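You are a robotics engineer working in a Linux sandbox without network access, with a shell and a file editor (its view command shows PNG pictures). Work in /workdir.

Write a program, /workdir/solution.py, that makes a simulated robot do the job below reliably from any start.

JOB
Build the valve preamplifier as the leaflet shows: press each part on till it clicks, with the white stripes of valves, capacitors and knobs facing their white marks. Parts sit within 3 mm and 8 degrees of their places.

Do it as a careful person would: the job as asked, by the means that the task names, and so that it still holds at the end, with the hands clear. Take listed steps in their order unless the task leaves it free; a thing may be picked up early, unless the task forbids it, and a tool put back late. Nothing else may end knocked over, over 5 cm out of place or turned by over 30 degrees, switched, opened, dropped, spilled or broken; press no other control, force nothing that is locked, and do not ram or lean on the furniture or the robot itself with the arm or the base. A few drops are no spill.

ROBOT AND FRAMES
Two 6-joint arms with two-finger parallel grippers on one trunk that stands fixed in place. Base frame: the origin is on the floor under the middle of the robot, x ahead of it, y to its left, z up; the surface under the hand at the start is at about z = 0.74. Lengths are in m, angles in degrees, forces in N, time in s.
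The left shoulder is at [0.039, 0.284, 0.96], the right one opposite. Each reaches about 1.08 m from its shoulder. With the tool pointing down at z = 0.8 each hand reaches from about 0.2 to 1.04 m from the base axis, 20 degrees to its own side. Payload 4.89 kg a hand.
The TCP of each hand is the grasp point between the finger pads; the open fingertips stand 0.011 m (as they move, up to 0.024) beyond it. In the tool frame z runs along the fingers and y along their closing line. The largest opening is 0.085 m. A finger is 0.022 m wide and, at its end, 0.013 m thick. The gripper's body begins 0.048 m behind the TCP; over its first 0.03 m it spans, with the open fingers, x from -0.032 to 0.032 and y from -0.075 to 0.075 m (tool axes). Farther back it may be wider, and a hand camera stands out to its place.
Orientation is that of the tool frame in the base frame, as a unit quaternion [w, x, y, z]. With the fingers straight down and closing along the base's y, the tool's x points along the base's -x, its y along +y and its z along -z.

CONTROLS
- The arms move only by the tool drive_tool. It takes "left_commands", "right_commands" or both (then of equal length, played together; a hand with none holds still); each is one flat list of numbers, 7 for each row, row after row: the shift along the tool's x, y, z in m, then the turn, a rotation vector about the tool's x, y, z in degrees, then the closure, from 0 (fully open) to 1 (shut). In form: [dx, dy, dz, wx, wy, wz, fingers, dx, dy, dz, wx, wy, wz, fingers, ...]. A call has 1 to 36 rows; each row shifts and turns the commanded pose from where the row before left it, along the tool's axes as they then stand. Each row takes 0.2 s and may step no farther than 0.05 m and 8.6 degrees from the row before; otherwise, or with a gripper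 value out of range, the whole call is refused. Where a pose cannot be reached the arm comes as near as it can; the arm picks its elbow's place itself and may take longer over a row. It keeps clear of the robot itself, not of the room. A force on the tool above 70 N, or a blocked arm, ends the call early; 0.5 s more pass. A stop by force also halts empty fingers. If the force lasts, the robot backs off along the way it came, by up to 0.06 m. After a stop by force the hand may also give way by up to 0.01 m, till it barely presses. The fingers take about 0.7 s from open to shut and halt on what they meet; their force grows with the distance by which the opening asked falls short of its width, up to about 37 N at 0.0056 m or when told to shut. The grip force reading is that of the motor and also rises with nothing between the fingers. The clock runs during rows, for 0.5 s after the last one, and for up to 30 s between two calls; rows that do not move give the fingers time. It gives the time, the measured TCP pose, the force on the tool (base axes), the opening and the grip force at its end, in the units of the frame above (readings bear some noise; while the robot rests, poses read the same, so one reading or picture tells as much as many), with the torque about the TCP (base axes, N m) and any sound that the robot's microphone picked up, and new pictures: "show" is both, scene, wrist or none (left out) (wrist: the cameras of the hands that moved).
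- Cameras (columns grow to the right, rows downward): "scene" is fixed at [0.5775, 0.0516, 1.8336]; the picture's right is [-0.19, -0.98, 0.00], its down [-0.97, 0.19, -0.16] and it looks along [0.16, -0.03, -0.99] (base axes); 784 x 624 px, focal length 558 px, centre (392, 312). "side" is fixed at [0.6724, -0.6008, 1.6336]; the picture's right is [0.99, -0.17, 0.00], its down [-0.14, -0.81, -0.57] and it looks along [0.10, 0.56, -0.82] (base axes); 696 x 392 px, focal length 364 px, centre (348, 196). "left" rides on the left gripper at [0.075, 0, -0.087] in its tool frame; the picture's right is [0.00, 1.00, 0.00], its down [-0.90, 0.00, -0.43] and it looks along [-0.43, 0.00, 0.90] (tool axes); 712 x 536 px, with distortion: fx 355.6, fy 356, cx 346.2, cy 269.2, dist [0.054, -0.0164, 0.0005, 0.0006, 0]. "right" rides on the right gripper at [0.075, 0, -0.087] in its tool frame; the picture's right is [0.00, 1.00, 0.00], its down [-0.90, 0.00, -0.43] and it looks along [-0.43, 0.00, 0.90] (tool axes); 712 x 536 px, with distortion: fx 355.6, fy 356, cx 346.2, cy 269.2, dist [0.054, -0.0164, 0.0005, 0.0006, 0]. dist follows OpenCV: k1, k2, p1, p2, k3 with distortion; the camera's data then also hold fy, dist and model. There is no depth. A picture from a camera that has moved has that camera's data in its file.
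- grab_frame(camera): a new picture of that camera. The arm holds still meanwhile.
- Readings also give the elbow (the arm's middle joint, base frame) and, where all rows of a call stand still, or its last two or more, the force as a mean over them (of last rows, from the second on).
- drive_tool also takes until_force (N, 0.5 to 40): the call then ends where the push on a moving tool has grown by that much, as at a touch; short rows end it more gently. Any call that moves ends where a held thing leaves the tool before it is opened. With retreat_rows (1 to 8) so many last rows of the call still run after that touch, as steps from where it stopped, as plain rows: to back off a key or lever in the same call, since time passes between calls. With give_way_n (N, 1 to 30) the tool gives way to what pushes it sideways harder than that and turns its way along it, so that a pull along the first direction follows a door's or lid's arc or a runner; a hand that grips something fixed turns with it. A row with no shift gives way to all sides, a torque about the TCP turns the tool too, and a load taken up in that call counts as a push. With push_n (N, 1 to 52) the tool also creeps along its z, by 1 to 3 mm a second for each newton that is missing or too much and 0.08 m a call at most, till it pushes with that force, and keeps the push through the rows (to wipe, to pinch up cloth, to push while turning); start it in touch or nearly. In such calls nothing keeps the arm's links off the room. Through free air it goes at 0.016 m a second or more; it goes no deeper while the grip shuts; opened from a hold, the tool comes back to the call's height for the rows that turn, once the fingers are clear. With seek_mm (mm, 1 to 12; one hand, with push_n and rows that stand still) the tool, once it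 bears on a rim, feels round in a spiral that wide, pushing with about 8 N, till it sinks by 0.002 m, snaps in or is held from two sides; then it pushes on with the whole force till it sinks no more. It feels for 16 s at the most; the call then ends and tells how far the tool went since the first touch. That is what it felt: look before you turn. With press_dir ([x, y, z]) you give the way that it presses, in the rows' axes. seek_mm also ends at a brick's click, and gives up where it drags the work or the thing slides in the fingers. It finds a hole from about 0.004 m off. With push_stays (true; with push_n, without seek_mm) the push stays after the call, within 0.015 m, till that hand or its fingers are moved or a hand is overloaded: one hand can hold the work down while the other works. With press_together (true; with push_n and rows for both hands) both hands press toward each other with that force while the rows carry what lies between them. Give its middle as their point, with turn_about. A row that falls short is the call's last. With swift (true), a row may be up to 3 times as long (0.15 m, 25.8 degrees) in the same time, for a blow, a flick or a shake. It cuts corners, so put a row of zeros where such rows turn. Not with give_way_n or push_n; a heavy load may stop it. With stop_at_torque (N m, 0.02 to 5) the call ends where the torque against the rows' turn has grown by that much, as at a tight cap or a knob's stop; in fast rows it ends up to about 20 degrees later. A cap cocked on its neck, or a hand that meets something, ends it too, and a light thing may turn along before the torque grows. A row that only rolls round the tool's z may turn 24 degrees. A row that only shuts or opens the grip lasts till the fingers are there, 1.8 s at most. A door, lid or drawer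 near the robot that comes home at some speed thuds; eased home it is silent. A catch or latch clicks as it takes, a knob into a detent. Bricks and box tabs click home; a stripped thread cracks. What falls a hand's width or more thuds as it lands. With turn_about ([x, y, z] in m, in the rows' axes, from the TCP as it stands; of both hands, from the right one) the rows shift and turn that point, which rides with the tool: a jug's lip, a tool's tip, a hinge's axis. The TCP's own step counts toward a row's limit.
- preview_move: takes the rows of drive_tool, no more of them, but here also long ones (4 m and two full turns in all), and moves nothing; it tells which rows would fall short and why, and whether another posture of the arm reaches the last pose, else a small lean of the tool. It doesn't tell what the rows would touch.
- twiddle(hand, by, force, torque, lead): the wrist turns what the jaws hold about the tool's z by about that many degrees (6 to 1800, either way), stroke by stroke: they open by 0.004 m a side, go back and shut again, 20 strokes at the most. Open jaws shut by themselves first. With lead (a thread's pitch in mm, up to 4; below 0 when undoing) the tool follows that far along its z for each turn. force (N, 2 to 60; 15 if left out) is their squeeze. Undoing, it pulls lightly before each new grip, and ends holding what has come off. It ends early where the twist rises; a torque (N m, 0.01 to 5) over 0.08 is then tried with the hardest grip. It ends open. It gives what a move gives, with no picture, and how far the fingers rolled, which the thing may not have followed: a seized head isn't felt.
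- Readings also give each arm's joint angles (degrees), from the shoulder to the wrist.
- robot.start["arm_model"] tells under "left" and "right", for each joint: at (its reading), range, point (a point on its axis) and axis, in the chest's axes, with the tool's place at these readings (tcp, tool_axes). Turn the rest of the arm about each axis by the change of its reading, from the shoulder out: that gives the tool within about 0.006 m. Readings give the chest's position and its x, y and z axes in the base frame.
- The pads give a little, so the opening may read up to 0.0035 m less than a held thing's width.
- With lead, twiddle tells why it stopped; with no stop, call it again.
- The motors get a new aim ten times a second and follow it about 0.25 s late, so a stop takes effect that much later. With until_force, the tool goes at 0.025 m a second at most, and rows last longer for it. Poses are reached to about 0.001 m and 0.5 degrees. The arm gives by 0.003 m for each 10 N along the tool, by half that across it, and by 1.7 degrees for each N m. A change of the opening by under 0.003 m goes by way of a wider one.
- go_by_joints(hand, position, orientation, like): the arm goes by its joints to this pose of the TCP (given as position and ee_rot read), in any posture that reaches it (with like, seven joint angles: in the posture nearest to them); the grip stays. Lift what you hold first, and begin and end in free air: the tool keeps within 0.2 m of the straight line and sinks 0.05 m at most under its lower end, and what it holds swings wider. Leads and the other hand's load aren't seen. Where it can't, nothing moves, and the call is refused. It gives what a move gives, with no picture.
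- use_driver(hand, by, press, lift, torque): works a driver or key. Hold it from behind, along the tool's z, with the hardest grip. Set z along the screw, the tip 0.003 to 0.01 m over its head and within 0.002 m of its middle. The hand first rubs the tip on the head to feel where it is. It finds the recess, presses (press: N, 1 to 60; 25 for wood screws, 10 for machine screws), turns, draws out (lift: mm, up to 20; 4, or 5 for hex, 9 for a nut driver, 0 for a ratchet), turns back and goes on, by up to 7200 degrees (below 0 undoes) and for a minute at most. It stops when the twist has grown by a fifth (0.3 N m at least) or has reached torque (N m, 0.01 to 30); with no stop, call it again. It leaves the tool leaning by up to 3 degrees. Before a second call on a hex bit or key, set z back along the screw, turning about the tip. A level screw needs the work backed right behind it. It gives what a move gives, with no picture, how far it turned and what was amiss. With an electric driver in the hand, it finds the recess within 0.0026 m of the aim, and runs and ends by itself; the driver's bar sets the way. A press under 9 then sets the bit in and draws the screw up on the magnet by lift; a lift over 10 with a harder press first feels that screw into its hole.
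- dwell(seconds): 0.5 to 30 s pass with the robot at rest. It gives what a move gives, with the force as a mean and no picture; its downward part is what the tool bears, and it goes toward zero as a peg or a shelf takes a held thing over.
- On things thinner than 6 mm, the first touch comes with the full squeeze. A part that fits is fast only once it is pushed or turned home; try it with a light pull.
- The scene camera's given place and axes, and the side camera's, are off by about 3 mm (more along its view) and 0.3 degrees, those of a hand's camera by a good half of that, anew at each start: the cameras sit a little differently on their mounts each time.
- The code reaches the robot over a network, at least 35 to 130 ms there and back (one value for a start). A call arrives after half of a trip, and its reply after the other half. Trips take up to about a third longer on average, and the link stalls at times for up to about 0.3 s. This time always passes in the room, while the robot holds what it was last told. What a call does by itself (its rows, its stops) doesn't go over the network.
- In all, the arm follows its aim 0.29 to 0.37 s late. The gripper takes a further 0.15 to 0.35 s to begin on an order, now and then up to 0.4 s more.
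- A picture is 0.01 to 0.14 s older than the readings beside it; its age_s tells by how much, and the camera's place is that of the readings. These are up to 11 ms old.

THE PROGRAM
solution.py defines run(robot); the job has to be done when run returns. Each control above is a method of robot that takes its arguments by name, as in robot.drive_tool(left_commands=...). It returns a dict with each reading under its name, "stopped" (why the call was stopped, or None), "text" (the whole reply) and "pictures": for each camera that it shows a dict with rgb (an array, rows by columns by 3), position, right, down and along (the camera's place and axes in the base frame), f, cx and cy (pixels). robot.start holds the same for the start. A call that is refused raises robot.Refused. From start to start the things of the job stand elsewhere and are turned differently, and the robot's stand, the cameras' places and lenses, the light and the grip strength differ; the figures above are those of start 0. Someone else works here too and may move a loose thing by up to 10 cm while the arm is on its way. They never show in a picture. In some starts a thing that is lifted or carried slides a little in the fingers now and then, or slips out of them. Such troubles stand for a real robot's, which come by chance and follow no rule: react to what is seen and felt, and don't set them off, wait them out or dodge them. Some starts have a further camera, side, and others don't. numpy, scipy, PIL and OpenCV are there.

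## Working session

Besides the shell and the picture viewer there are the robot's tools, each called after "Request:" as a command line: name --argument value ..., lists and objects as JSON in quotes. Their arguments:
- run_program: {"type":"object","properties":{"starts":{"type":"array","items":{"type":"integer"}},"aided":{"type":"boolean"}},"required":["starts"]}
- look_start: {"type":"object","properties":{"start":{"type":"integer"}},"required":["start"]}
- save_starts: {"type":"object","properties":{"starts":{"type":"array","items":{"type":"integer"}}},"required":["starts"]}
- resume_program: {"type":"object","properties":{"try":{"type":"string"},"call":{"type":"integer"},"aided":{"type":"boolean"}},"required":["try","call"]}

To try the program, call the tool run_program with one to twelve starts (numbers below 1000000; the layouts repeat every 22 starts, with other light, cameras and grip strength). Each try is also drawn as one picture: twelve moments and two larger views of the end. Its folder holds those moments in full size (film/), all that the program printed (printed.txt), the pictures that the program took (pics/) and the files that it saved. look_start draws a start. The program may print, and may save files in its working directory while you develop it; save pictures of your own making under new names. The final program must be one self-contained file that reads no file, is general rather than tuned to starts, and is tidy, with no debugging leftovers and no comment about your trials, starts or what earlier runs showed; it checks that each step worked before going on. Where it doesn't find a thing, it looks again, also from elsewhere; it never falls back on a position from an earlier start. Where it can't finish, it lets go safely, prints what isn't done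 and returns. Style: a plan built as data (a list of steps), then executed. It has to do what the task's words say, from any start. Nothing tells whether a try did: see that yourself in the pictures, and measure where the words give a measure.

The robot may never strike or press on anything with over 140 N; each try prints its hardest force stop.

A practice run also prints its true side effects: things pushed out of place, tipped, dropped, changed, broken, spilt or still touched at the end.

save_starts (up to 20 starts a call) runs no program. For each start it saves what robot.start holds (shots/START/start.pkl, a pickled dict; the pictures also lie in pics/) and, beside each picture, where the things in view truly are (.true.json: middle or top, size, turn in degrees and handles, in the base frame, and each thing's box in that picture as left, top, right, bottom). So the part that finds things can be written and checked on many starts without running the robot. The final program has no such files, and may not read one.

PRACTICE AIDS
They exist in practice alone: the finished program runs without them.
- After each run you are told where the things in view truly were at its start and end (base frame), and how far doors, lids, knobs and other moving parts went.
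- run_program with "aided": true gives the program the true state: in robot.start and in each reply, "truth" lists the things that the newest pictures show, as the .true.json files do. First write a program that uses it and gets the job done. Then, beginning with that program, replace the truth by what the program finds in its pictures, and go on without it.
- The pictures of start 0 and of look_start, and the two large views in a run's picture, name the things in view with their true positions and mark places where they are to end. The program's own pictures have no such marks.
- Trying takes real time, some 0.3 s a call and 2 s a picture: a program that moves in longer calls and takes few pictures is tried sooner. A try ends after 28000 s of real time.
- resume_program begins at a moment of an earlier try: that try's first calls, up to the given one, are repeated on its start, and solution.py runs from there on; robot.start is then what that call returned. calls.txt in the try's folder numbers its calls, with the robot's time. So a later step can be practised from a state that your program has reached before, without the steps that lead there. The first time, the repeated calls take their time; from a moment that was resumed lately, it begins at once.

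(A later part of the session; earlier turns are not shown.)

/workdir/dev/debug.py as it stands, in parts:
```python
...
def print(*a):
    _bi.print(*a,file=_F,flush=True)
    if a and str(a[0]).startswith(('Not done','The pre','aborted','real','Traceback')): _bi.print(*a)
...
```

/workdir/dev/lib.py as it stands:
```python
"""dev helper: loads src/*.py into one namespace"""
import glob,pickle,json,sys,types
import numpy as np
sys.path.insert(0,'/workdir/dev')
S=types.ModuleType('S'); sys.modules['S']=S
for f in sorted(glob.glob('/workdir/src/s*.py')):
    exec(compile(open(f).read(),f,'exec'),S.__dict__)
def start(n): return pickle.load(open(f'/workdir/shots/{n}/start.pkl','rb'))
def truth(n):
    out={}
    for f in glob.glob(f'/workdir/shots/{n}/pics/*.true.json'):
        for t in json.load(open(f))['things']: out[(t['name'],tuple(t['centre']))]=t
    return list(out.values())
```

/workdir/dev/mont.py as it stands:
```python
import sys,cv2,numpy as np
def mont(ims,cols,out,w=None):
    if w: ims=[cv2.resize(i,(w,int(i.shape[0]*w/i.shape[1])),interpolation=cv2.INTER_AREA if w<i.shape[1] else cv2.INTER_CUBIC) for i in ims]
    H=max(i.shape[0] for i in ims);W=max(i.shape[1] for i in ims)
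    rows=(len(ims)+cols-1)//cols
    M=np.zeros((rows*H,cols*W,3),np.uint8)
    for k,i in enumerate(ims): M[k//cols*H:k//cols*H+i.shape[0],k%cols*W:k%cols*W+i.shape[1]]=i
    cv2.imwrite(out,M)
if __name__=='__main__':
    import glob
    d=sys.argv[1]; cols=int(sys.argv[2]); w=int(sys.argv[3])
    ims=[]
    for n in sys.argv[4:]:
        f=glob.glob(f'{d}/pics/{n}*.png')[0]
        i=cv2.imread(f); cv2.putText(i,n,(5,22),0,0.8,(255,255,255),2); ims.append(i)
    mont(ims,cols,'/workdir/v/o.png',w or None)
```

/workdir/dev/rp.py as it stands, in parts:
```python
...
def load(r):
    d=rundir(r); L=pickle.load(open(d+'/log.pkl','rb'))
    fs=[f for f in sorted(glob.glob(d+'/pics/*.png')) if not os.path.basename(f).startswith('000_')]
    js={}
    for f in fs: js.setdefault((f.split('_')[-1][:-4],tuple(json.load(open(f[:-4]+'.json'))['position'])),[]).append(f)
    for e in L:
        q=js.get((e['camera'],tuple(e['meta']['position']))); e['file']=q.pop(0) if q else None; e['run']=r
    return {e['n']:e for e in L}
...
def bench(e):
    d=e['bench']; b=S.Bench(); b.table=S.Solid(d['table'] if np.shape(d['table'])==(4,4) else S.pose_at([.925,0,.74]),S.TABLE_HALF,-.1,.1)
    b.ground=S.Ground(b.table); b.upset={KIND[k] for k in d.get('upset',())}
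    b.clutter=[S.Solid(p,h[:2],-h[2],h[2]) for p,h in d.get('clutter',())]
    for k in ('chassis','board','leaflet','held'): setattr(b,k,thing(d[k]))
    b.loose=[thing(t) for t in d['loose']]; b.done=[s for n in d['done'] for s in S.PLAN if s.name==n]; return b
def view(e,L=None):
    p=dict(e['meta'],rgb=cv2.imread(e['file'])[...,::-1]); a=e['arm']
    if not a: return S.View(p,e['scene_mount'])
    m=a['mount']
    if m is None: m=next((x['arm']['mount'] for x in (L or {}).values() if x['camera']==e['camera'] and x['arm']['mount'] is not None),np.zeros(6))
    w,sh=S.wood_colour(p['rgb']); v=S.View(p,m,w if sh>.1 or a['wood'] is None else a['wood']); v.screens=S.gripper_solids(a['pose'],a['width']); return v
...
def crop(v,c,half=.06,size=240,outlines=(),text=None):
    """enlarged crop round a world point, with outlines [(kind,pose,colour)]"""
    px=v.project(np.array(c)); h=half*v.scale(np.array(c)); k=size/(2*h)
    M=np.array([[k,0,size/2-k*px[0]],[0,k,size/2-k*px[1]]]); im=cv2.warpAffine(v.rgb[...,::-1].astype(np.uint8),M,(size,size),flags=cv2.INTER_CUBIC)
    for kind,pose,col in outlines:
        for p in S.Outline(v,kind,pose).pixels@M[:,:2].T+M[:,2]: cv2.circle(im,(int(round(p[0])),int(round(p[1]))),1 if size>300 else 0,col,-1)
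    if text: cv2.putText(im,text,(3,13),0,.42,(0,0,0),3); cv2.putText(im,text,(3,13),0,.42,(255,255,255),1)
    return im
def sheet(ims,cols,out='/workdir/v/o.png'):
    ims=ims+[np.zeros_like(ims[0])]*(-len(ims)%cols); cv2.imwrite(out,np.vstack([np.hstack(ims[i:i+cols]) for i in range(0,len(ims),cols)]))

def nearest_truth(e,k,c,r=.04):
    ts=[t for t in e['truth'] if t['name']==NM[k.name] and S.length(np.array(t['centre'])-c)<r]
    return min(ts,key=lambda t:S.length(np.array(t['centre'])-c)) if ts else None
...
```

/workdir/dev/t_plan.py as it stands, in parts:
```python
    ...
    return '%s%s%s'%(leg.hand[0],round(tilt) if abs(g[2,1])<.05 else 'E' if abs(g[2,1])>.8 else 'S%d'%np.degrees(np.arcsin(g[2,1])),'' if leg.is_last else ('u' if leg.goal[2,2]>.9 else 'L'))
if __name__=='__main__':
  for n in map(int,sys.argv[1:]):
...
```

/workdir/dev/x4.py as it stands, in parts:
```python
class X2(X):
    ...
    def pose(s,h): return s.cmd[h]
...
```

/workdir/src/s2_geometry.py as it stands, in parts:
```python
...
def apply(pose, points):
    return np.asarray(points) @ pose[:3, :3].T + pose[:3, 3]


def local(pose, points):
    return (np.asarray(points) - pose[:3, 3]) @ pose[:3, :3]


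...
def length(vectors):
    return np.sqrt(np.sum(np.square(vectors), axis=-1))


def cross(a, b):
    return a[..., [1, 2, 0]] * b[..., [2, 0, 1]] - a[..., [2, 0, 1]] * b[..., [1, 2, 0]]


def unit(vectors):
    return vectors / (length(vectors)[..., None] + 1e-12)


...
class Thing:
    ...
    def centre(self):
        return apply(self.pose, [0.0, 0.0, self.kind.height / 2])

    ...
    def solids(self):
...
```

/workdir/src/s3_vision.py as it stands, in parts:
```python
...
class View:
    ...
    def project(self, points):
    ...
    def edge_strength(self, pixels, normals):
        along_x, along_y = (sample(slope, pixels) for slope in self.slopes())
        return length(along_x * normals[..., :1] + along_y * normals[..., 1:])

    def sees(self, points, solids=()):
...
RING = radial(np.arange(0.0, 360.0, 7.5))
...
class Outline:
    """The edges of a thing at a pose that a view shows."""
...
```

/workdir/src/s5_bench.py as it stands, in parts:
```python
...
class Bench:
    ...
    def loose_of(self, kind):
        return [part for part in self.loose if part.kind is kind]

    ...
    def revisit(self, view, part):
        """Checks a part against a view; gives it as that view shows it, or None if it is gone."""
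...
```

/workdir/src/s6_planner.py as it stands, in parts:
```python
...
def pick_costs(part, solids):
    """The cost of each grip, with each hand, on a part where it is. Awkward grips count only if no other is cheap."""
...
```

View /workdir/v/o.png

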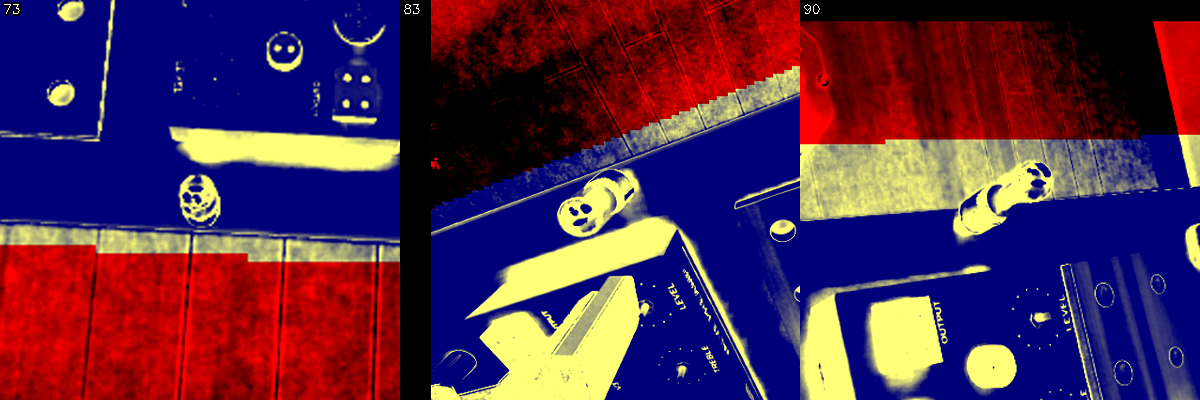

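```bash
cd /workdir && cat src/s6_planner.py
```

```text
# ------------------------------------------------------------------ choosing grips and routes

HOVER = 0.10          # the hand comes down on a place from this high, and leaves it so
SLACK = 0.009         # the fingers open by this much more than a part is wide
REGRIP = 3.0          # the cost of setting a part down on the way
AWKWARD = 5.0         # the least cost of a grip that only serves to lay a part down elsewhere


@dataclass(frozen=True)
class Grip:
    tool: np.ndarray       # the tool's pose in the part's frame
    width: float           # between the pads when they hold the part
    opening: float         # between the pads as they come and go
    is_awkward: bool = False


@dataclass(frozen=True)
class Leg:
    """One carry: from where a part is to its seat, or to a resting place on the way there."""
    part: Thing
    hand: str
    grip: Grip
    goal: np.ndarray
    is_last: bool
    cost: float


def side_grips(kind):
    """Grips across a part, with the pads flat on its sides, and their costs."""
    azimuths = range(0, 360, 15 if kind.is_round else 90)
    for (height, depth, cost), azimuth, tilt in itertools.product(kind.grips, azimuths, range(-135, 136, 15)):
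        width, rotation = 2 * kind.half[azimuth % 180 == 0], turn(Z, azimuth) @ DOWNWARD @ turn(Y, tilt)
        tool = pose_at(height * Z + (depth - fingertip(width)) * rotation[:, 2], rotation)
        yield Grip(tool, width, width + SLACK), cost + 0.5 * min(abs(tilt) / 45.0, 2.0) ** 2


def skewed_grips(kind):
    """Grips on a round part that lies with its x down: near an end, or askew, so that it turns as the fingers close."""
    radius, heights = kind.half[0], (0.005, kind.height / 2, kind.height - 0.005)
    for height, (depth, cost), lean, flip, skew in itertools.product(
            heights, ((0.006, 0.0), (0.002, 1.0)), np.arange(-50.0, 51.0, 10.0), (1, -1), np.arange(-36.0, 37.0, 12.0)):
        if height == heights[1] or not skew:
            along = turn(Y, lean) @ X
            rotation = turn(X, skew) @ np.stack([cross(flip * Y, along), flip * Y, along], axis=1)
            span = 2 * radius / np.cos(np.radians(skew)) + 0.022 * abs(np.tan(np.radians(skew)))
            tool = pose_at(height * Z + (depth - fingertip(2 * radius)) * rotation[:, 2], rotation)
            yield Grip(tool, 2 * radius, span + SLACK), AWKWARD + cost + 0.5 * (height != heights[1]) + (skew / 24.0) ** 2


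def end_grips(kind):
    """Grips on both ends of a part that lies with its x down, on its pins' tips or above them."""
    holds = [(kind.height + kind.pins, depth, aside, cost + 200.0 * abs(aside))
             for depth, cost in ((0.008, 1.0), (0.004, 2.0)) for aside in (-0.003, 0.0, 0.003)]
    holds += [(kind.height, -0.0063, aside, 3.0 + 100.0 * abs(aside)) for aside in (-0.009, 0.0, 0.009)]
    for (span, depth, aside, cost), lean, flip, skew in itertools.product(
            holds, np.arange(-55.0, 56.0, 5.0), (1, -1), np.arange(-24.0, 25.0, 8.0)):
        rotation = turn(X, skew) @ np.stack([cross(flip * Z, radial(lean)), flip * Z, radial(lean)], axis=1)
        tool = pose_at((kind.height - span / 2) * Z + rotation @ [aside, 0.0, depth - fingertip(span)], rotation)
        yield Grip(tool, span, span + SLACK + 0.00025 * abs(skew)), AWKWARD + cost + (skew / 16.0) ** 2


@lru_cache(maxsize=None)
def grips_of(kind):
    """All grips that leave the part clear of the gripper's links, as arrays: tool poses, widths and openings, costs."""
    body, grips = Solid(np.eye(4), kind.half, 0.0, kind.height, kind.is_round), []
    for grip, cost in itertools.chain(side_grips(kind), skewed_grips(kind) if kind in (CAPACITOR, VALVE, SHIELD) else (),
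                                      end_grips(kind) if kind is CAPACITOR else ()):
        centres, radii = hand_balls(round(grip.width, 3), round(fingertip(grip.width), 4))
        behind = centres[:, 2] < fingertip(grip.width) - 0.040
        if np.min(body.distance(apply(grip.tool, centres[behind])) - radii[behind]) > 0.0005:
            grips.append((grip.tool, (grip.width, grip.opening), cost))
    return tuple(np.array(column) for column in zip(*grips))


def access_costs(hand, tools, width, opening, solids, own):
    """What it costs to come down to each tool pose with open fingers; infinite where the hand cannot."""
    costs = np.full(len(tools), np.inf)
    lifts = np.array([0.0, HOVER, 0.02, 0.05])
    alive = np.nonzero(tools[:, 2, 2] < -0.15)[0]
    for lift in lifts[:2]:
        alive = alive[within_limits(inverse_kinematics(hand, shifted(tools[alive], lift * Z)))]
    costs[alive] = 0.0
    for lift in lifts:
        if not len(alive):
            break
        poses = shifted(tools[alive], lift * Z)
        joints = inverse_kinematics(hand, poses)
        centres, radii = robot_balls(hand, poses, joints, opening, fingertip(width))
        is_pad = radii == 0.0
        gaps = np.minimum(clearance(centres[:, is_pad], radii[is_pad], solids, 0.008),
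                          clearance(centres[:, ~is_pad], radii[~is_pad], solids + own_body(hand), 0.011) - 0.003)
        cost = 3.0 * (1.0 - gaps / 0.008) ** 2 + 0.04 * np.maximum(30.0 - joints[:, 2], 0.0) + 0.002 * np.abs(joints[:, 5])
        cost[(gaps < 0.0015) | (clearance(centres, radii, own, 0.001) < 0.001)] = np.inf
        costs[alive] = np.maximum(costs[alive], cost)
        alive = alive[np.isfinite(cost)]
    return costs


def is_accessible(hand, tool, grip, solids):
    return np.isfinite(access_costs(hand, tool[None], grip.width, grip.opening, solids, [])[0])


def grip_costs(kind, poses, solids, wanted):
    """The cost of each wanted grip, with each hand, on a part at each of these poses, which differ only in yaw."""
    grips, gaps, _ = grips_of(kind)
    costs = np.full((len(poses), len(SIDES), len(grips)), np.inf)
    own = Thing(kind, poses[0]).solids() if len(poses) == 1 or (kind.is_round and poses[0][2, 2] > 0.98) else ()
    for gap in np.unique(gaps[wanted], axis=0):
        chosen = wanted & np.all(gaps == gap, axis=1)
        tools = (np.array(poses)[:, None] @ grips[chosen]).reshape(-1, 4, 4)
        keys = np.round(tools[:, :3].reshape(-1, 12), 4) @ np.sqrt(np.arange(2.0, 14.0)) ** np.pi
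        _, firsts, copies = np.unique(keys, return_index=True, return_inverse=True)
        for index, hand in enumerate(SIDES):
            costs[:, index, chosen] = access_costs(hand, tools[firsts], *gap, solids, own)[copies].reshape(len(poses), -1)
    return costs.reshape(len(poses), -1)


def level_spin(part):
    """The spin that makes a lying round part's y level, so that one of its grips is level too."""
    return bearing(-part.pose[2, :3]) if part.kind.is_round and abs(part.pose[2, 2]) < 0.98 else 0.0


def pick_costs(part, solids):
    """The cost of each grip, with each hand, on a part where it is. Awkward grips count only if no other is cheap."""
    own_costs, poses = grips_of(part.kind)[2], [spun(part.pose, level_spin(part))]
    for limit in (AWKWARD, np.inf):
        costs = grip_costs(part.kind, poses, solids, own_costs < limit)[0] + np.tile(own_costs, len(SIDES))
        if costs.min() < AWKWARD or not part.is_lying:
            break
    return costs


def free_spots(bench, solids, count=8):
    """Roomy places on the bare table, well apart and away from its edge."""
    is_bare = cv2.erode(bench.ground.is_bare.astype(np.uint8), np.ones((7, 7))) > 0
    grid = bench.ground.cells[is_bare][::2]
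    grid = grid[(grid[:, 0] < 0.95) & (np.abs(grid[:, 1]) < 0.57)]
    room = np.min([solid.distance(grid + 0.01 * Z) for solid in solids], axis=0)
    merit = np.minimum(room, 0.085) - 0.25 * (grid[:, 0] - 0.62) - 0.04 * np.abs(grid[:, 1])
    merit[(bench.table.distance(grid) > -0.07) | (room < 0.045)] = -np.inf
    spots = []
    while len(spots) < count and np.isfinite(merit.max()):
        spots.append(grid[merit.argmax()])
        merit[length(grid - spots[-1]) < 0.11] = -np.inf
    return spots


def resting_places(bench, part, solids):
    """Groups of poses in which a part can be set down; those of a group differ only in yaw."""
    kind, yaws = part.kind, turn(Z, np.arange(0.0, 360.0, 15.0))
    spots = free_spots(bench, solids)
    if kind is CAPACITOR:
        feet = [hole for hole, (_, _, radius) in zip(holes_of(bench.board), BOARD_HOLES)
                if radius < kind.half[0] - 0.001 and all(solid.distance(hole + 0.026 * Z) > 0.02 for solid in solids)]
    else:
        feet = [spot + kind.pins * Z for spot in spots]
    groups = [pose_at(foot, yaws) for foot in feet]
    if not part.is_upright:
        lying = yaws @ turn(Y, 90.0)
        groups += [pose_at(spot + kind.half[0] * Z - lying[:, :, 2] * kind.height / 2, lying) for spot in spots]
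    return groups


def plan_leg(bench, part, step, bound=np.inf, is_early=False):
    """The first carry of the cheapest route to the step's seat; None if there is none under the bound.

    A part that is moved early only goes to a place where the finished build would leave it in reach.
    """
    kind, spin, solids = part.kind, level_spin(part), bench.solids(part)
    grips, gaps, own_costs = grips_of(kind)
    start = pick_costs(part, solids)
    if start.min() >= bound:
        return None
    is_exact = own_costs < AWKWARD
    is_wanted = is_exact | np.isin(np.arange(len(grips)), np.argsort(start)[:4] % len(grips))
    own_costs = np.tile(own_costs, len(SIDES))
    seats = spun(bench.seat(step), [spin] if kind.is_marked else np.arange(0.0, 360.0, 15.0 if kind.is_round else 180.0))
    seat_costs = grip_costs(kind, seats, solids, is_exact)
    finish = seat_costs.min(axis=0)
    direct = finish if (part.knows_face or not kind.is_marked) and not is_early else np.full(len(start), np.inf)
    via, places, rests = np.full(len(start), np.inf), np.zeros((0, 4, 4)), np.zeros((0, len(start)))
    ideal = start.min() + REGRIP + np.min(own_costs + finish)
    if is_early:
        solids = solids + part.solids() + solids_of(Thing(later.kind, bench.seat(later)) for later in PLAN)
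    for group in resting_places(bench, part, solids) if ideal < min(bound, np.min(start + direct)) else ():
        places = np.concatenate([places, group])
        rests = np.vstack([rests, grip_costs(kind, group, solids, is_exact if group[0, 2, 2] > 0.9 else is_wanted)])
        extra = REGRIP + 2.0 * (places[:, 2, 2] < 0.9)
        if kind.is_marked and not part.knows_face:
            extra = extra + 0.7 * (1.0 + places[:, 0, 0])
        for _ in range(3):
            totals = rests + (extra + np.min(rests + own_costs + np.minimum(finish, via), axis=1))[:, None]
            via = totals.min(axis=0)
        if np.min(start + via) < ideal + 1.5 + 0.01 * len(places):
            break
    costs = start + np.minimum(direct, via)
    best = np.argmin(costs)
    if costs[best] >= bound:
        return None
    hand, index = divmod(best, len(grips))
    is_last = direct[best] <= via[best]
    goal = seats[seat_costs[:, best].argmin()] if is_last else places[totals[:, best].argmin()]
    grip = Grip(spun(np.eye(4), spin) @ grips[index], *gaps[index], not is_exact[index])
    return Leg(part, list(SIDES)[hand], grip, spun(goal, -spin), is_last, costs[best])


def best_leg(bench, parts, step):
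    best = None
    for part in sorted(parts, key=lambda part: (not part.is_upright, part.setbacks)):
        leg = plan_leg(bench, part, step, best.cost + 2.0 * (best.part.setbacks - part.setbacks) if best else np.inf)
        best = leg or best
    return best


def early_leg(bench, part):
    step = next(step for step in PLAN if step.kind is part.kind and step not in bench.done)
    return plan_leg(bench, part, step, is_early=True)


def soon_shut_in(bench):
    """The loose parts near the chassis that are awkward to grip, or will be much harder to grip when their turn comes."""
    solids = bench.solids(*bench.loose)
    for part in bench.loose:
        if bench.chassis.solids()[0].distance(part.centre) < 0.16:
            last = max(index for index, step in enumerate(PLAN) if step.kind is part.kind)
            built = solids_of(Thing(step.kind, bench.seat(step)) for step in PLAN[:last] if step not in bench.done)
            later = pick_costs(part, solids + built).min()
            if later > 3.5 and later > min(pick_costs(part, solids).min() + 1.5, AWKWARD):
                yield part


def in_the_way_of(bench, part):
    """The loose parts round one that cannot be gripped because of them, the most hindering first."""
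    others = [other for other in bench.loose if other is not part and length(other.centre - part.centre) < 0.28]
    if not np.isfinite(pick_costs(part, bench.solids(part, *others)).min()):
        return []
    return sorted(others, key=lambda other: (pick_costs(part, bench.solids(part, other)).min(),
                                             length(other.centre - part.centre)))


def choose_leg(bench, parts, step):
    """The next carry for a step: one of these parts, or first a part that is in the way or would be shut in."""
    leg = best_leg(bench, parts, step)
    if leg is None:
        others = (other for part in parts for other in in_the_way_of(bench, part))
    else:
        others = (other for other in soon_shut_in(bench) if other is not leg.part) if leg.is_last else ()
    leg = next(filter(None, (early_leg(bench, other) for other in others)), leg)
    if leg is None:
        raise Setback(f'no grip brings a {step.kind.name} to its seat')
    return leg


# ------------------------------------------------------------------ choosing where to look from

LOOK_TURNS = np.array([turn(Z, yaw) @ DOWNWARD @ turn(Y, tilt) @ turn(X, lean) for yaw in range(0, 360, 20)
                       for tilt in range(-75, 31, 15) for lean in (-25, 0, 25)])
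LOW_AIR = Solid(pose_at([1.0, 0.0, TABLE]), (0.45, 1.0), 0.0, 0.07)      # where an unknown thing might stand


def look_poses(hand, target, distances, solids):
    """Tool poses from which the hand's camera looks at a point: poses, joint angles and the camera's places."""
    tools = np.concatenate([pose_at(target - LOOK_TURNS @ (CAMERA_SEAT + distance * CAMERA_AXIS), LOOK_TURNS)
                            for distance in distances])
    joints = inverse_kinematics(hand, tools)
    usable = within_limits(joints) & (joints[:, 2] > 20.0) & (tools[:, 2, :3] @ CAMERA_AXIS < -0.45)
    if usable.any():
        balls = robot_balls(hand, tools[usable], joints[usable], FULL_OPENING)
        usable[usable] = clearance(*balls, [*solids, *own_body(hand), LOW_AIR]) > 0.02
    tools = tools[usable]
    return tools, joints[usable], tools[:, :3, 3] + tools[:, :3, :3] @ CAMERA_SEAT


def open_questions(part):
    """Points of a part, with their normals, whose sight would tell what is still unknown about it."""
    kind, points, normals = part.kind, [], []
    if not part.knows_top and kind not in (VALVE, SHIELD):
        points += [kind.height * Z, 0.0 * Z] * 6
        normals += [Z, -Z] * 6
    if not part.knows_face and kind.is_marked:
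        if kind in KNOBS or (kind is CAPACITOR and part.is_upright):
            sides, height = [Z], kind.height
        else:
            sides, height = unseen_sides(part), 0.011 if kind is VALVE else 0.03
        points += [height * Z + side * [*kind.half, 0.0] for side in sides]
        normals += list(sides)
    points, normals = np.reshape(points, (-1, 3)), np.reshape(normals, (-1, 3))
    return apply(part.pose, points + 0.001 * normals), normals @ part.pose[:3, :3].T


def unseen_sides(part):
    """Directions round a part, in its frame, from which it has not yet been searched for its stripe."""
    sides = RING[::2]
    if not part.blank_sides:
        return sides
    return sides[(sides @ part.pose[:3, :3].T @ np.transpose(part.blank_sides)).max(axis=1) < np.cos(np.radians(4.0))]


def plan_look(bench, part, postures):
    """The hand and tool pose that best show a part and what is unknown about it; None if none would help."""
    solids = bench.solids(part)
    near = [solid for solid in solids if solid.distance(part.centre) < 0.12]
    points, normals = open_questions(part)
    skin = part.solids()[0].skin(0.03)
    best = None
    for hand, (posture, is_active) in postures.items():
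        tools, joints, eyes = look_poses(hand, part.centre, (0.17, 0.21, 0.25), solids + part.solids())
        ways = unit(eyes[:, None] - points)
        telling = ramp(np.sum(ways * normals, axis=-1), 0.3, 0.6)
        effort = (np.abs(joints - posture).max(axis=1) / 150.0 + 0.6 * (not is_active)
                  + 10.0 * length(eyes - part.centre) + 1.5 * (1.0 - unit(eyes - part.centre)[:, 2]))
        for eye in part.looks:
            effort += 5.0 * ramp(-angle_between(eyes - part.centre, eye - part.centre), -35.0, -10.0)
        gains = 10.0 * telling.sum(axis=1) / max(telling.shape[1], 1)
        for index in np.argsort(effort - gains)[:120]:
            if best and gains[index] - effort[index] < best[0]:
                break
            hidden = np.zeros(len(points) + len(skin), bool)
            for solid in near:
                hidden |= solid.hides(eyes[index], np.vstack([points, skin + 0.002 * Z]))
            gain = 10.0 * (telling[index] @ ~hidden[:len(points)]) / max(len(points), 1)
            merit = gain - effort[index] - 6.0 * hidden[len(points):].mean()
            if (gain > 0.5 or part.seen_from > CLOSE or not part.knows_stance) and (best is None or merit > best[0]):
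                best = merit, hand, tools[index], eyes[index]
    return best and best[1:]


# ------------------------------------------------------------------ paths through free air

def smoothstep(value):
    value = np.clip(value, 0.0, 1.0)
    return value * value * (3.0 - 2.0 * value)


def plan_path(hand, start, goal, width, solids, load=None):
    """Tool poses from one pose to another, by the joints, raised or drawn in where things are in the way."""
    first, last = inverse_kinematics(hand, start), inverse_kinematics(hand, goal)
    share, best, solids = np.linspace(0.0, 1.0, 61)[:, None], None, solids + own_body(hand)
    for rise, draw in ((0, 0), (3, 0), (6, 0), (10, 0), (5, 15), (15, 0), (10, 30), (20, 20)):
        delay = 0.12 if rise else 0.0
        detour = np.array([0.0, -rise - 0.55 * draw, draw, -rise + 0.45 * draw, 0.0, 0.0])
        joints = (first + (last - first) * smoothstep((share - delay) / (1.0 - 2.0 * delay))
                  + detour * smoothstep(np.minimum(share, 1.0 - share) / 0.3))
        tools = forward_kinematics(hand, joints)[0]
        centres, radii = robot_balls(hand, tools, joints, width)
        if load is not None:
            centres = np.concatenate([centres, load @ np.swapaxes(tools[:, :3, :3], 1, 2) + tools[:, None, :3, 3]], axis=1)
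            radii = np.concatenate([radii, np.zeros(len(load))])
        gaps = clearance(centres, radii, [*solids, LOW_AIR])
        shortfall = min(0.02, gaps[0] - 0.002, gaps[-1] - 0.002) - gaps.min()
        if best is None or shortfall < best[0]:
            best = shortfall, joints, clearance(centres, radii, solids)[1:].min() - min(gaps[0], 0.002)
        if shortfall <= 0.0:
            break
    if best[2] < 0.0:
        raise Setback('there is no free way for the arm')
    return best[1]
```

```bash
cd /workdir && sed -n 118,334p src/s2_geometry.py
```

```text
        return apply(self.pose, np.array(list(itertools.product((-1, 1), repeat=3))) * self.half)

    def skin(self, spacing):
        """Points spread over the surface."""
        ticks = [np.linspace(-1, 1, int(np.ceil(2 * half / spacing)) + 1) for half in self.half]
        grid = np.array(list(itertools.product(*ticks)))
        grid = grid[np.abs(grid).max(axis=1) == 1]
        if self.is_round:
            grid[:, :2] = unit(grid[:, :2]) * np.abs(grid[:, :2]).max(axis=1, keepdims=True)
        return apply(self.pose, grid * self.half)


@dataclass(eq=False)
class Thing:
    kind: Kind
    pose: np.ndarray
    seen_from: float = np.inf      # distance of the nearest look at it
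    spread: np.ndarray = field(default_factory=lambda: 0.005 ** 2 * np.eye(2))     # covariance of its x and y
    certainty: float = 0.0         # by how much, in all, close looks have favoured its stance over any other
    knows_top: bool = False        # which end is its top
    knows_face: bool = False       # which way its stripe points
    blank_sides: list = field(default_factory=list)   # directions from which no stripe showed
    looks: list = field(default_factory=list)         # places from which it was inspected
    setbacks: int = 0

    @property
    def centre(self):
        return apply(self.pose, [0.0, 0.0, self.kind.height / 2])

    @property
    def is_upright(self):
        return self.pose[2, 2] > 0.98

    @property
    def is_lying(self):
        return abs(self.pose[2, 2]) < 0.5

    @property
    def knows_stance(self):
        return self.certainty > 0.15

    @property
    def is_known(self):
        return self.seen_from < CLOSE and self.knows_stance and self.knows_top and self.knows_face

    def is_under(self, point):
        return np.all(np.abs(local(self.pose, point)[:2]) < self.kind.half)

    def forget(self):
        """Doubts all but its rough place."""
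        self.seen_from, self.spread, self.certainty = np.inf, 0.005 ** 2 * np.eye(2), 0.0
        self.knows_top, self.knows_face, self.blank_sides, self.looks = False, False, [], self.looks[-1:]

    def solids(self):
        kind = self.kind
        solids = [Solid(self.pose, kind.half, 0.0, kind.height, kind.is_round)]
        if kind.pins:
            solids.append(Solid(self.pose, [0.005 if kind is CAPACITOR else 0.009] * 2, -kind.pins, 0.0, True))
        if kind is CHASSIS:
            halves = {VALVE: (0.0195, 0.0195), INPUT: (0.023, 0.017), OUTPUT: (0.023, 0.017),
                      CAPACITOR: (0.0135, 0.0135), RED_KNOB: (0.004, 0.004), BLACK_KNOB: (0.004, 0.004)}
            solids += [Solid(self.pose @ pose_at([*step.seat[:2], 0.0]), halves[step.kind], DECK,
                             SOCKET_TOP, step.kind.is_round) for step in PLAN if step.kind in halves]
        return solids


def solids_of(things):
    return [solid for thing in things for solid in thing.solids()]


def clearance(points, radii, solids, enough=0.03):
    """For each set of balls (sets x balls x 3), its least distance to the table and the solids."""
    gaps = np.minimum(points[..., 2] - radii - TABLE, enough)
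    low, high = (points - radii[:, None]).min(axis=(0, 1)), (points + radii[:, None]).max(axis=(0, 1))
    reach = radii + enough
    x, y, z = (np.ascontiguousarray(points[..., axis]) for axis in range(3))
    for solid in solids:
        centre, extent = solid.centre, solid.extent
        if np.any(centre + extent + enough < low) or np.any(centre - extent - enough > high):
            continue
        near = np.nonzero((z < centre[2] + extent[2] + reach) & (np.abs(x - centre[0]) < extent[0] + reach)
                          & (np.abs(y - centre[1]) < extent[1] + reach))
        gaps[near] = np.minimum(gaps[near], solid.distance(points[near]) - radii[near[1]])
    return gaps.min(axis=1)


# ------------------------------------------------------------------ the arms and the grippers

SIDES = {'left': 1.0, 'right': -1.0}
UPPER_ARM, FOREARM, WRIST, FLANGE, SIDESTEP = 0.425, 0.392, 0.100, 0.242, 0.134
JOINT_LOW = np.array([-100.0, -60.0, 12.0, -40.0, 22.0, -170.0])
JOINT_HIGH = np.array([60.0, 100.0, 150.0, 255.0, 158.0, 170.0])
FULL_OPENING = 0.0853
CAMERA_SEAT, CAMERA_AXIS = np.array([0.075, 0.0, -0.087]), np.array([-0.4307, 0.0, 0.9025])
DOWNWARD = np.diag([1.0, -1.0, -1.0])


def shoulder(hand):
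    return np.array([0.06, 0.42 * SIDES[hand], 0.96])


def parking(hand):
    return pose_at([0.40, 0.50 * SIDES[hand], 1.03], turn(Z, 180.0) @ DOWNWARD)


def own_body(hand):
    """The trunk and the other arm, parked."""
    return [Solid(np.eye(4), (0.16, 0.22), 0.0, 1.1), Solid(pose_at([0.24, -0.50 * SIDES[hand], 0.0]), (0.27, 0.14), 0.99, 1.6)]


def forward_kinematics(hand, joints):
    """Tool poses for sets of six joint angles, and the corners of the arm from the elbow out."""
    side, joints = SIDES[hand], np.asarray(joints, float)
    swing, lift, bend, pitch, sway, roll = np.moveaxis(joints, -1, 0)
    ahead, across = radial(-side * swing), radial(90.0 - side * swing)

    def mix(degrees, first, second):
        angles = np.radians(degrees)[..., None]
        return np.cos(angles) * first + np.sin(angles) * second

    elbow = shoulder(hand) + UPPER_ARM * mix(lift, Z, ahead)
    forearm_end = elbow + FOREARM * mix(lift + bend, Z, ahead)
    link = mix(lift + bend - pitch + 90.0, Z, ahead)
    knee = forearm_end - side * SIDESTEP * across
    wrist = knee + WRIST * link
    along = mix(sway, -side * across, cross(across, link))
    sideways = mix(-side * roll, -link, cross(link, along))
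    rotation = np.stack([sideways, cross(along, sideways), along], axis=-1)
    return pose_at(wrist + FLANGE * along, rotation), np.stack([elbow, forearm_end, knee, wrist], axis=-2)


def inverse_kinematics(hand, poses):
    """Joint angles with the elbow up and the wrist unflipped; out of reach, the elbow's is zero."""
    side, along = SIDES[hand], poses[..., :3, 2]
    wrist = poses[..., :3, 3] - FLANGE * along - shoulder(hand)
    heading = bearing(wrist) + np.degrees(np.arcsin(np.clip(side * SIDESTEP / length(wrist[..., :2]), -1, 1)))
    ahead, across = radial(heading), radial(heading + 90.0)
    link = unit(cross(along, across))
    end = wrist - WRIST * link
    out, up = np.sum(end * ahead, axis=-1), end[..., 2]
    cosine = (out ** 2 + up ** 2 - UPPER_ARM ** 2 - FOREARM ** 2) / (2 * UPPER_ARM * FOREARM)
    bend = np.arccos(np.clip(cosine, -1.0, 1.0))
    lift = np.arctan2(out, up) - np.arctan2(FOREARM * np.sin(bend), UPPER_ARM + FOREARM * np.cos(bend))
    pitch = lift + bend - np.arctan2(-link[..., 2], np.sum(link * ahead, axis=-1))
    sway = np.radians(angle_between(along, -side * across))
    sideways = poses[..., :3, 0]
    roll = -side * np.arctan2(np.sum(sideways * cross(link, along), axis=-1), -np.sum(sideways * link, axis=-1))
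    return np.degrees(np.stack([-side * np.radians(heading), lift, bend, pitch, sway, roll], axis=-1))


def within_limits(joints):
    return np.all((joints >= JOINT_LOW) & (joints <= JOINT_HIGH), axis=-1)


def fingertip(width):
    """How far the fingertips stand beyond the tool's centre at this opening."""
    return np.sqrt(0.057 ** 2 - (width / 2 - 0.0065) ** 2) - 0.033


def finger_solids(tool, width, tip):
    """Pad, back, knuckle, horn and inner link of both fingers."""
    solids = []
    for side in (-1.0, 1.0):
        for half_x, inner, outer, low, high in ((0.011, 0.0, 0.007, -0.0375, 0.0),
                                                (0.0075, 0.007, 0.0145, -0.038, -0.006),
                                                (0.0165, 0.001, 0.015, -0.051, -0.035),
                                                (0.014, 0.015, 0.033, -0.060, -0.043)):
            frame = tool @ pose_at([0.0, side * (width + inner + outer) / 2, tip])
            solids.append(Solid(frame, (half_x, (outer - inner) / 2), low, high))
        root, end = np.array([0.0, side * 0.014, -0.080]), np.array([0.0, side * (width / 2 + 0.007), tip - 0.047])
        along = unit(end - root)
        frame = tool @ pose_at(root, np.stack([X, cross(along, X), along], axis=1))
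        solids.append(Solid(frame, (0.0195, 0.0065), 0.0, length(end - root)))
    return solids


def gripper_solids(tool, width):
    """What of the gripper stands in its own camera's sight."""
    horns = [Solid(tool @ pose_at([0.0, side * (0.052 + 0.15 * width), 0.0]), (0.016, 0.014), -0.09, -0.03) for side in (-1, 1)]
    return [*finger_solids(tool, width, fingertip(width) + 0.001), *horns, Solid(tool, (0.034, 0.040), -0.075, -0.058)]


@lru_cache(maxsize=None)
def hand_balls(width, tip):
    """Balls that outline the gripper and its camera, in the tool's frame: centres and radii."""
    fingers = finger_solids(np.eye(4), width, tip)
    skin = np.vstack([solid.skin(0.008 if index % 5 < 2 else 0.015) for index, solid in enumerate(fingers)])
    skin = skin[np.min([solid.distance(skin) for solid in fingers], axis=0) > -0.001]
    balls = [(*point, 0.0) for point in skin]
    for side in (-1.0, 1.0):
        balls += [(x, side * (0.070 - 0.0015 * n), -0.041 - 0.012 * n, 0.008)
                  for x in (-0.005, 0.005) for n in range(5)]
        balls += [(x, side * y, -0.060, 0.012) for x in (-0.010, 0.010) for y in (0.006, 0.018)]
        balls += [(x, side * 0.022, -0.080, 0.022) for x in (-0.012, 0.012)]
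        balls += [(-0.043, side * 0.004, z, 0.017) for z in (-0.096, -0.112)]
    balls += [(0.0, 0.0, z, 0.041) for z in np.arange(-0.115, -0.29, -0.025)]
    balls += [(0.082, 0.0, -0.101, 0.023), (0.055, 0.0, -0.117, 0.012)]
    balls = np.array(balls)
    return balls[:, :3], balls[:, 3]


def arm_balls(hand, joints):
    """Balls along the forearm and the wrist, in the base frame: centres and radii."""
    corners = forward_kinematics(hand, joints)[1]
    shares = [(0, share) for share in np.linspace(0.0, 1.0, 7)] + [(1, -0.3), (1, 0.5), (1, 1.0), (2, -0.3), (2, 1.1)]
    centres = [corners[..., n, :] * (1 - share) + corners[..., n + 1, :] * share for n, share in shares]
    return np.stack(centres, axis=-2), np.full(len(shares), 0.055)


def robot_balls(hand, tools, joints, width, tip=None):
    """Balls round the whole arm for each of the tool poses."""
    centres, radii = hand_balls(round(width, 3), round(fingertip(width) if tip is None else tip, 4))
    arm_centres, arm_radii = arm_balls(hand, joints)
    centres = centres @ np.swapaxes(tools[:, :3, :3], 1, 2) + tools[:, None, :3, 3]
    return np.concatenate([centres, arm_centres], axis=1), np.concatenate([radii, arm_radii])
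```

```bash
cd /workdir && grep -n "yellow" runs/012_start84/log.txt | cut -c1-170; dev/dv <<'E'
from rp import *
ims=[]
for st,k,c in ((57,S.CAPACITOR,[1.03,-.018,.754]),(84,S.OUTPUT,[1.004,-.151,.76])):
    L=load((12,st)); c=np.array(c); m=0
    for n,e in L.items():
        v=view(e,L); b=bench(e); p=[p for p in b.loose_of(k) if S.length(p.centre-c)<.05]
        if v.sees(c[None])[0] and S.length(c-v.eye)<.3 and m<5:
            t=nearest_truth(e,k,c); m+=1
            print(st,n,e['by'][1],p and (p[0].centre.round(4),p[0].pose[:3,2].round(2),round(p[0].certainty,2)),t and (t['centre'],t['yaw'],t['tilt']))
            ims.append(crop(v,c,.08,280,[(k,q.pose,(0,255,0)) for q in p],'%d/%d'%(st,n)))
    e=[e for e in L.values() if e['camera']=='scene'][-1]; b=bench(e); p=[p for p in b.loose_of(k) if S.length(p.centre-c)<.05][0]
    print(e['n'],p.centre,p.pose[:3,2].round(2),p.is_known,S.pick_costs(p,b.solids(p)).min(),S.pick_costs(p,[]).min())
    ims.append(crop(view(e,L),c,.2,280,[(k,p.pose,(0,255,0))],'%d/%d'%(st,e['n'])))
sheet(ims,5)
E
```

```text
6: 49   167 valve V2: yellow transformer[1.018, -0.157, 0.78] right tilt 30 h 43 w 45 to [0.733, -0.495, 0.751] cost 3.2
8:Setback: the yellow transformer has left the fingers
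10: 58   194   seen +yellow transformer[0.991, -0.148, 0.78]
51:Setback: no grip brings a yellow transformer to its seat
53:Setback: no grip brings a yellow transformer to its seat
55:Setback: no grip brings a yellow transformer to its seat
57:Setback: no grip brings a yellow transformer to its seat
59:Setback: no grip brings a yellow transformer to its seat
61:Setback: no grip brings a yellow transformer to its seat
57 26 inspect (array([ 1.0312, -0.0228,  0.7532]), array([-0.18,  0.98,  0.  ]), 0.0) ([1.03, -0.018, 0.754], -170.0, 90)
57 29 inspect (array([ 1.0302, -0.0223,  0.7532]), array([ 0.19, -0.98, -0.  ]), np.float64(0.41)) ([1.03, -0.018, 0.754], -170.0, 90)
57 31 inspect (array([ 1.03  , -0.0229,  0.7532]), array([ 0.18, -0.98, -0.  ]), np.float64(0.41)) ([1.03, -0.018, 0.754], -170.0, 90)
57 41 pick (array([ 1.0304, -0.0229,  0.7491]), array([ 0.29, -0.95, -0.12]), np.float64(0.41)) ([1.03, -0.018, 0.754], -170.0, 90)
57 162 pick (array([ 1.0301, -0.0222,  0.7491]), array([ 0.18, -0.98, -0.12]), np.float64(0.41)) ([1.03, -0.018, 0.754], -170.0, 90)
209 [ 1.03064638 -0.02274075  0.74908712] [ 0.18 -0.98 -0.12] False inf 8.914947002656362
84 5 look_down_on (array([ 1.0139, -0.1546,  0.78  ]), array([0., 0., 1.]), 0.0) ([1.019, -0.159, 0.774], 99.0, 0)
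84 9 look_down_on (array([ 1.0139, -0.1546,  0.78  ]), array([0., 0., 1.]), 0.0) ([1.019, -0.159, 0.774], 99.0, 0)
84 12 look_down_on (array([ 1.019 , -0.1571,  0.78  ]), array([0., 0., 1.]), np.float64(0.17)) ([1.019, -0.159, 0.774], 99.0, 0)
84 39 inspect (array([ 1.0187, -0.1574,  0.78  ]), array([0., 0., 1.]), np.float64(0.17)) ([1.019, -0.159, 0.774], 99.0, 0)
84 51 pick (array([ 1.0182, -0.1574,  0.78  ]), array([0., 0., 1.]), np.float64(0.17)) ([1.019, -0.159, 0.774], 99.0, 0)
211 [ 0.99908731 -0.15155409  0.7587    ] [1.   0.02 0.  ] False inf 3.060399676066906
```

View /workdir/v/o.png

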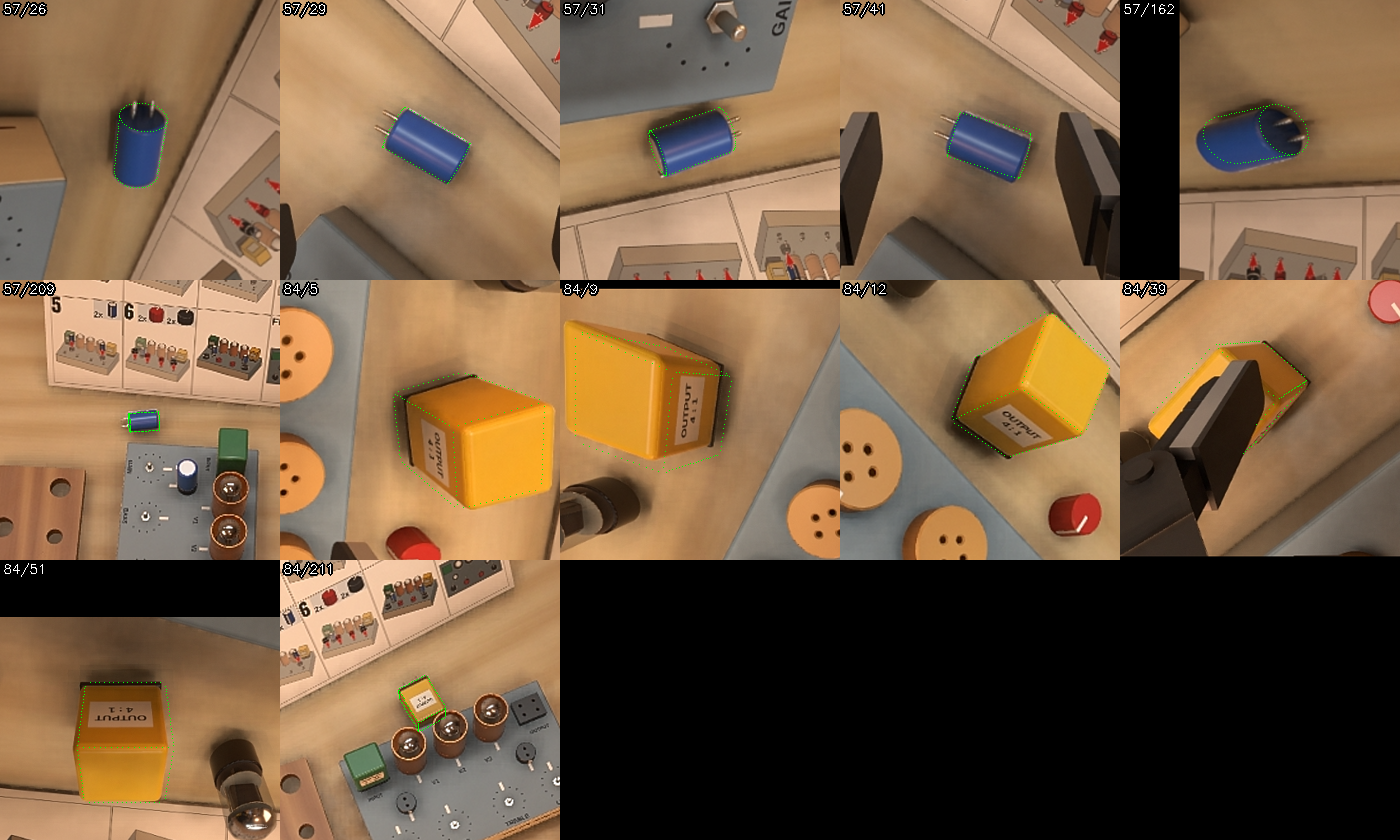

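```bash
cd /workdir && sed -n '/^145 /,/^178 /p' runs/012_start75/log.txt | cut -c1-150; dev/dv <<'E'
from rp import *
ims=[]
L=load((12,75)); k=S.SHIELD
for n,e in L.items():
    if not (108<n<178 or 200<n<235): continue
    v=view(e,L); b=bench(e)
    for t in e['truth']:
        c=np.array(t['centre'])
        if t['name']=='valve shield' and v.sees(c[None])[0] and S.length(c-v.eye)<.33 and (t['tilt']>20 or n<125) and not (b.held and S.length(c-e['arm']['pose'][:3,3])<.06):
            ims.append(crop(v,c,.06,240,[],'%d tilt %d'%(n,t['tilt'])))
print(len(ims)); sheet(ims[:18],6)
E
```

```text
145   385 shield V3: shield[0.964, -0.542, 0.762]L right tilt 45 h 71 w 44 seat cost 3.0
150   404     r   the held thing left the tool  F [0.9, 0.5, 0.3] w 0.0
Setback: the shield has left the fingers
150   404    state [('r', [0.966, -0.507, 0.872], [-3.0, 77.0, 14.0, 93.0, 135.0, 88.0], 0.0)]
153   410   seen +shield[0.936, -0.536, 0.774]
155   417 shield V3: shield[0.955, -0.534, 0.762]L right tilt 45 h 60 w 44 to [0.678, 0.385, 0.74] cost 5.6
165   444    lowered 1.3 err[-2.0, -1.0, -0.0] yaw-140 tilt0/176
167   447 shield V3: shield[0.678, 0.386, 0.774] left tilt 30 h 73 w 44 seat cost 0.7
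176   472    chassis [1.1, 1.9] -0.33 n 22
178   478    lowered 12.2 err[0.0, -0.0, 0.0] yaw-141 tilt0/180
10
```

View /workdir/v/o.png

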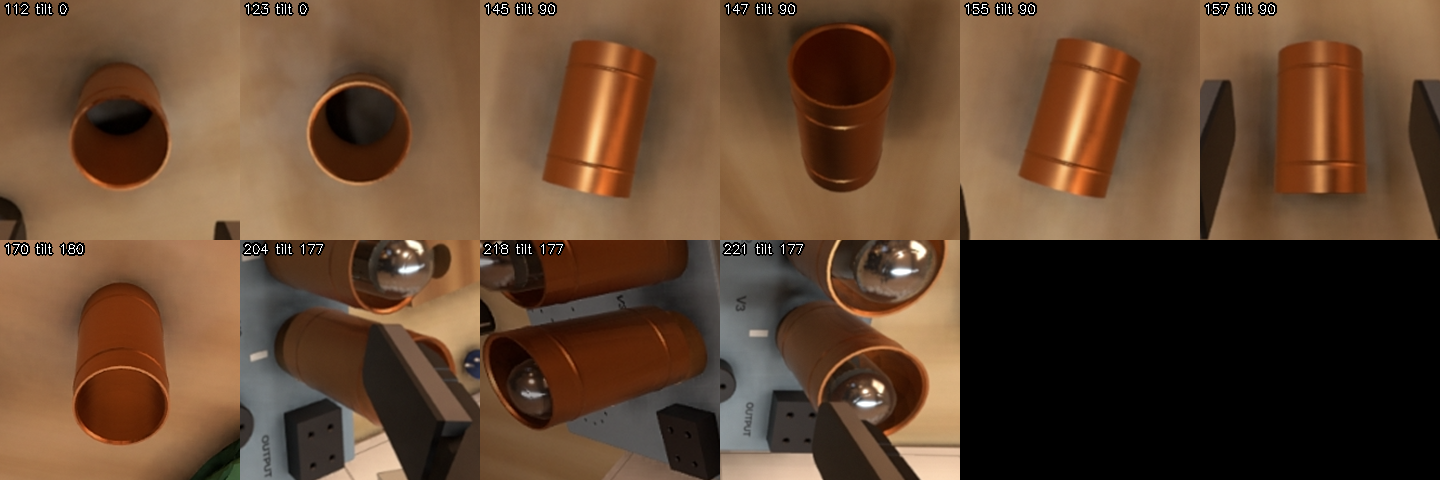

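```bash
cd /workdir && cat > /tmp/b.py <<'E'
from rp import *
import numpy as np
k=S.SHIELD
def profile(v,pose,sol):
    eye=S.local(pose,v.eye); hs=np.arange(-.002,.0701,.0005)
    pts=S.RING[None]*k.half[0]+hs[:,None,None]*S.Z
    facing=np.sum(S.unit(eye-pts)*S.RING,-1); W=S.apply(pose,pts); px=v.project(W)
    up=S.unit(v.project(W+1e-4*pose[:3,2])-px)
    tang=S.unit(v.project(W+1e-4*S.cross(S.Z,S.RING)@pose[:3,:3].T)-px); nrm=tang[...,::-1]*[1,-1]
    seen=v.sees(W,sol)&(facing>.25)
    s=v.edge_strength(px,nrm)
    return hs,(s*seen).sum(1)/np.maximum(seen.sum(1),1),seen.sum(1)
if __name__=='__main__':
  rows=[];lab=[]
  for st in (75,84,70,71):
    L=load((12,st))
    for n,e in L.items():
        if e['camera']=='scene' or e['by'][1] not in('inspect','pick'): continue
        b=bench(e); v=None
        for p in b.loose_of(k):
            if S.length(p.centre-e['meta']['position'])>.27: continue
            v=v or view(e,L); sol=b.solids(p,b.board)
            if S.Outline(v,k,p.pose,sol).share<.9: continue
            sh=b.revisit(v,p); t=nearest_truth(e,k,p.centre)
            if not sh or not t: continue
            hs,pr,c=profile(v,sh.pose,sol)
            if c.max()>=4: rows.append(pr); lab.append('%d/%d t%d c%d'%(st,n,t['tilt'],c[20]))
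  R=np.array(rows); im=cv2.resize(np.clip(R/.04*255,0,255).astype(np.uint8),None,fx=6,fy=14,interpolation=cv2.INTER_NEAREST); im=cv2.copyMakeBorder(cv2.cvtColor(im,cv2.COLOR_GRAY2BGR),20,0,0,150,0)
  for i,l in enumerate(lab): cv2.putText(im,l,(R.shape[1]*6+3,32+14*i),0,.4,(0,255,0))
  for h in range(0,70,4): cv2.putText(im,str(h),(int((h+2)*2*6)-3,13),0,.4,(0,255,255))
  cv2.imwrite('/workdir/v/o.png',im)
E
dev/dv /tmp/b.py
```

```text
(no output)
```

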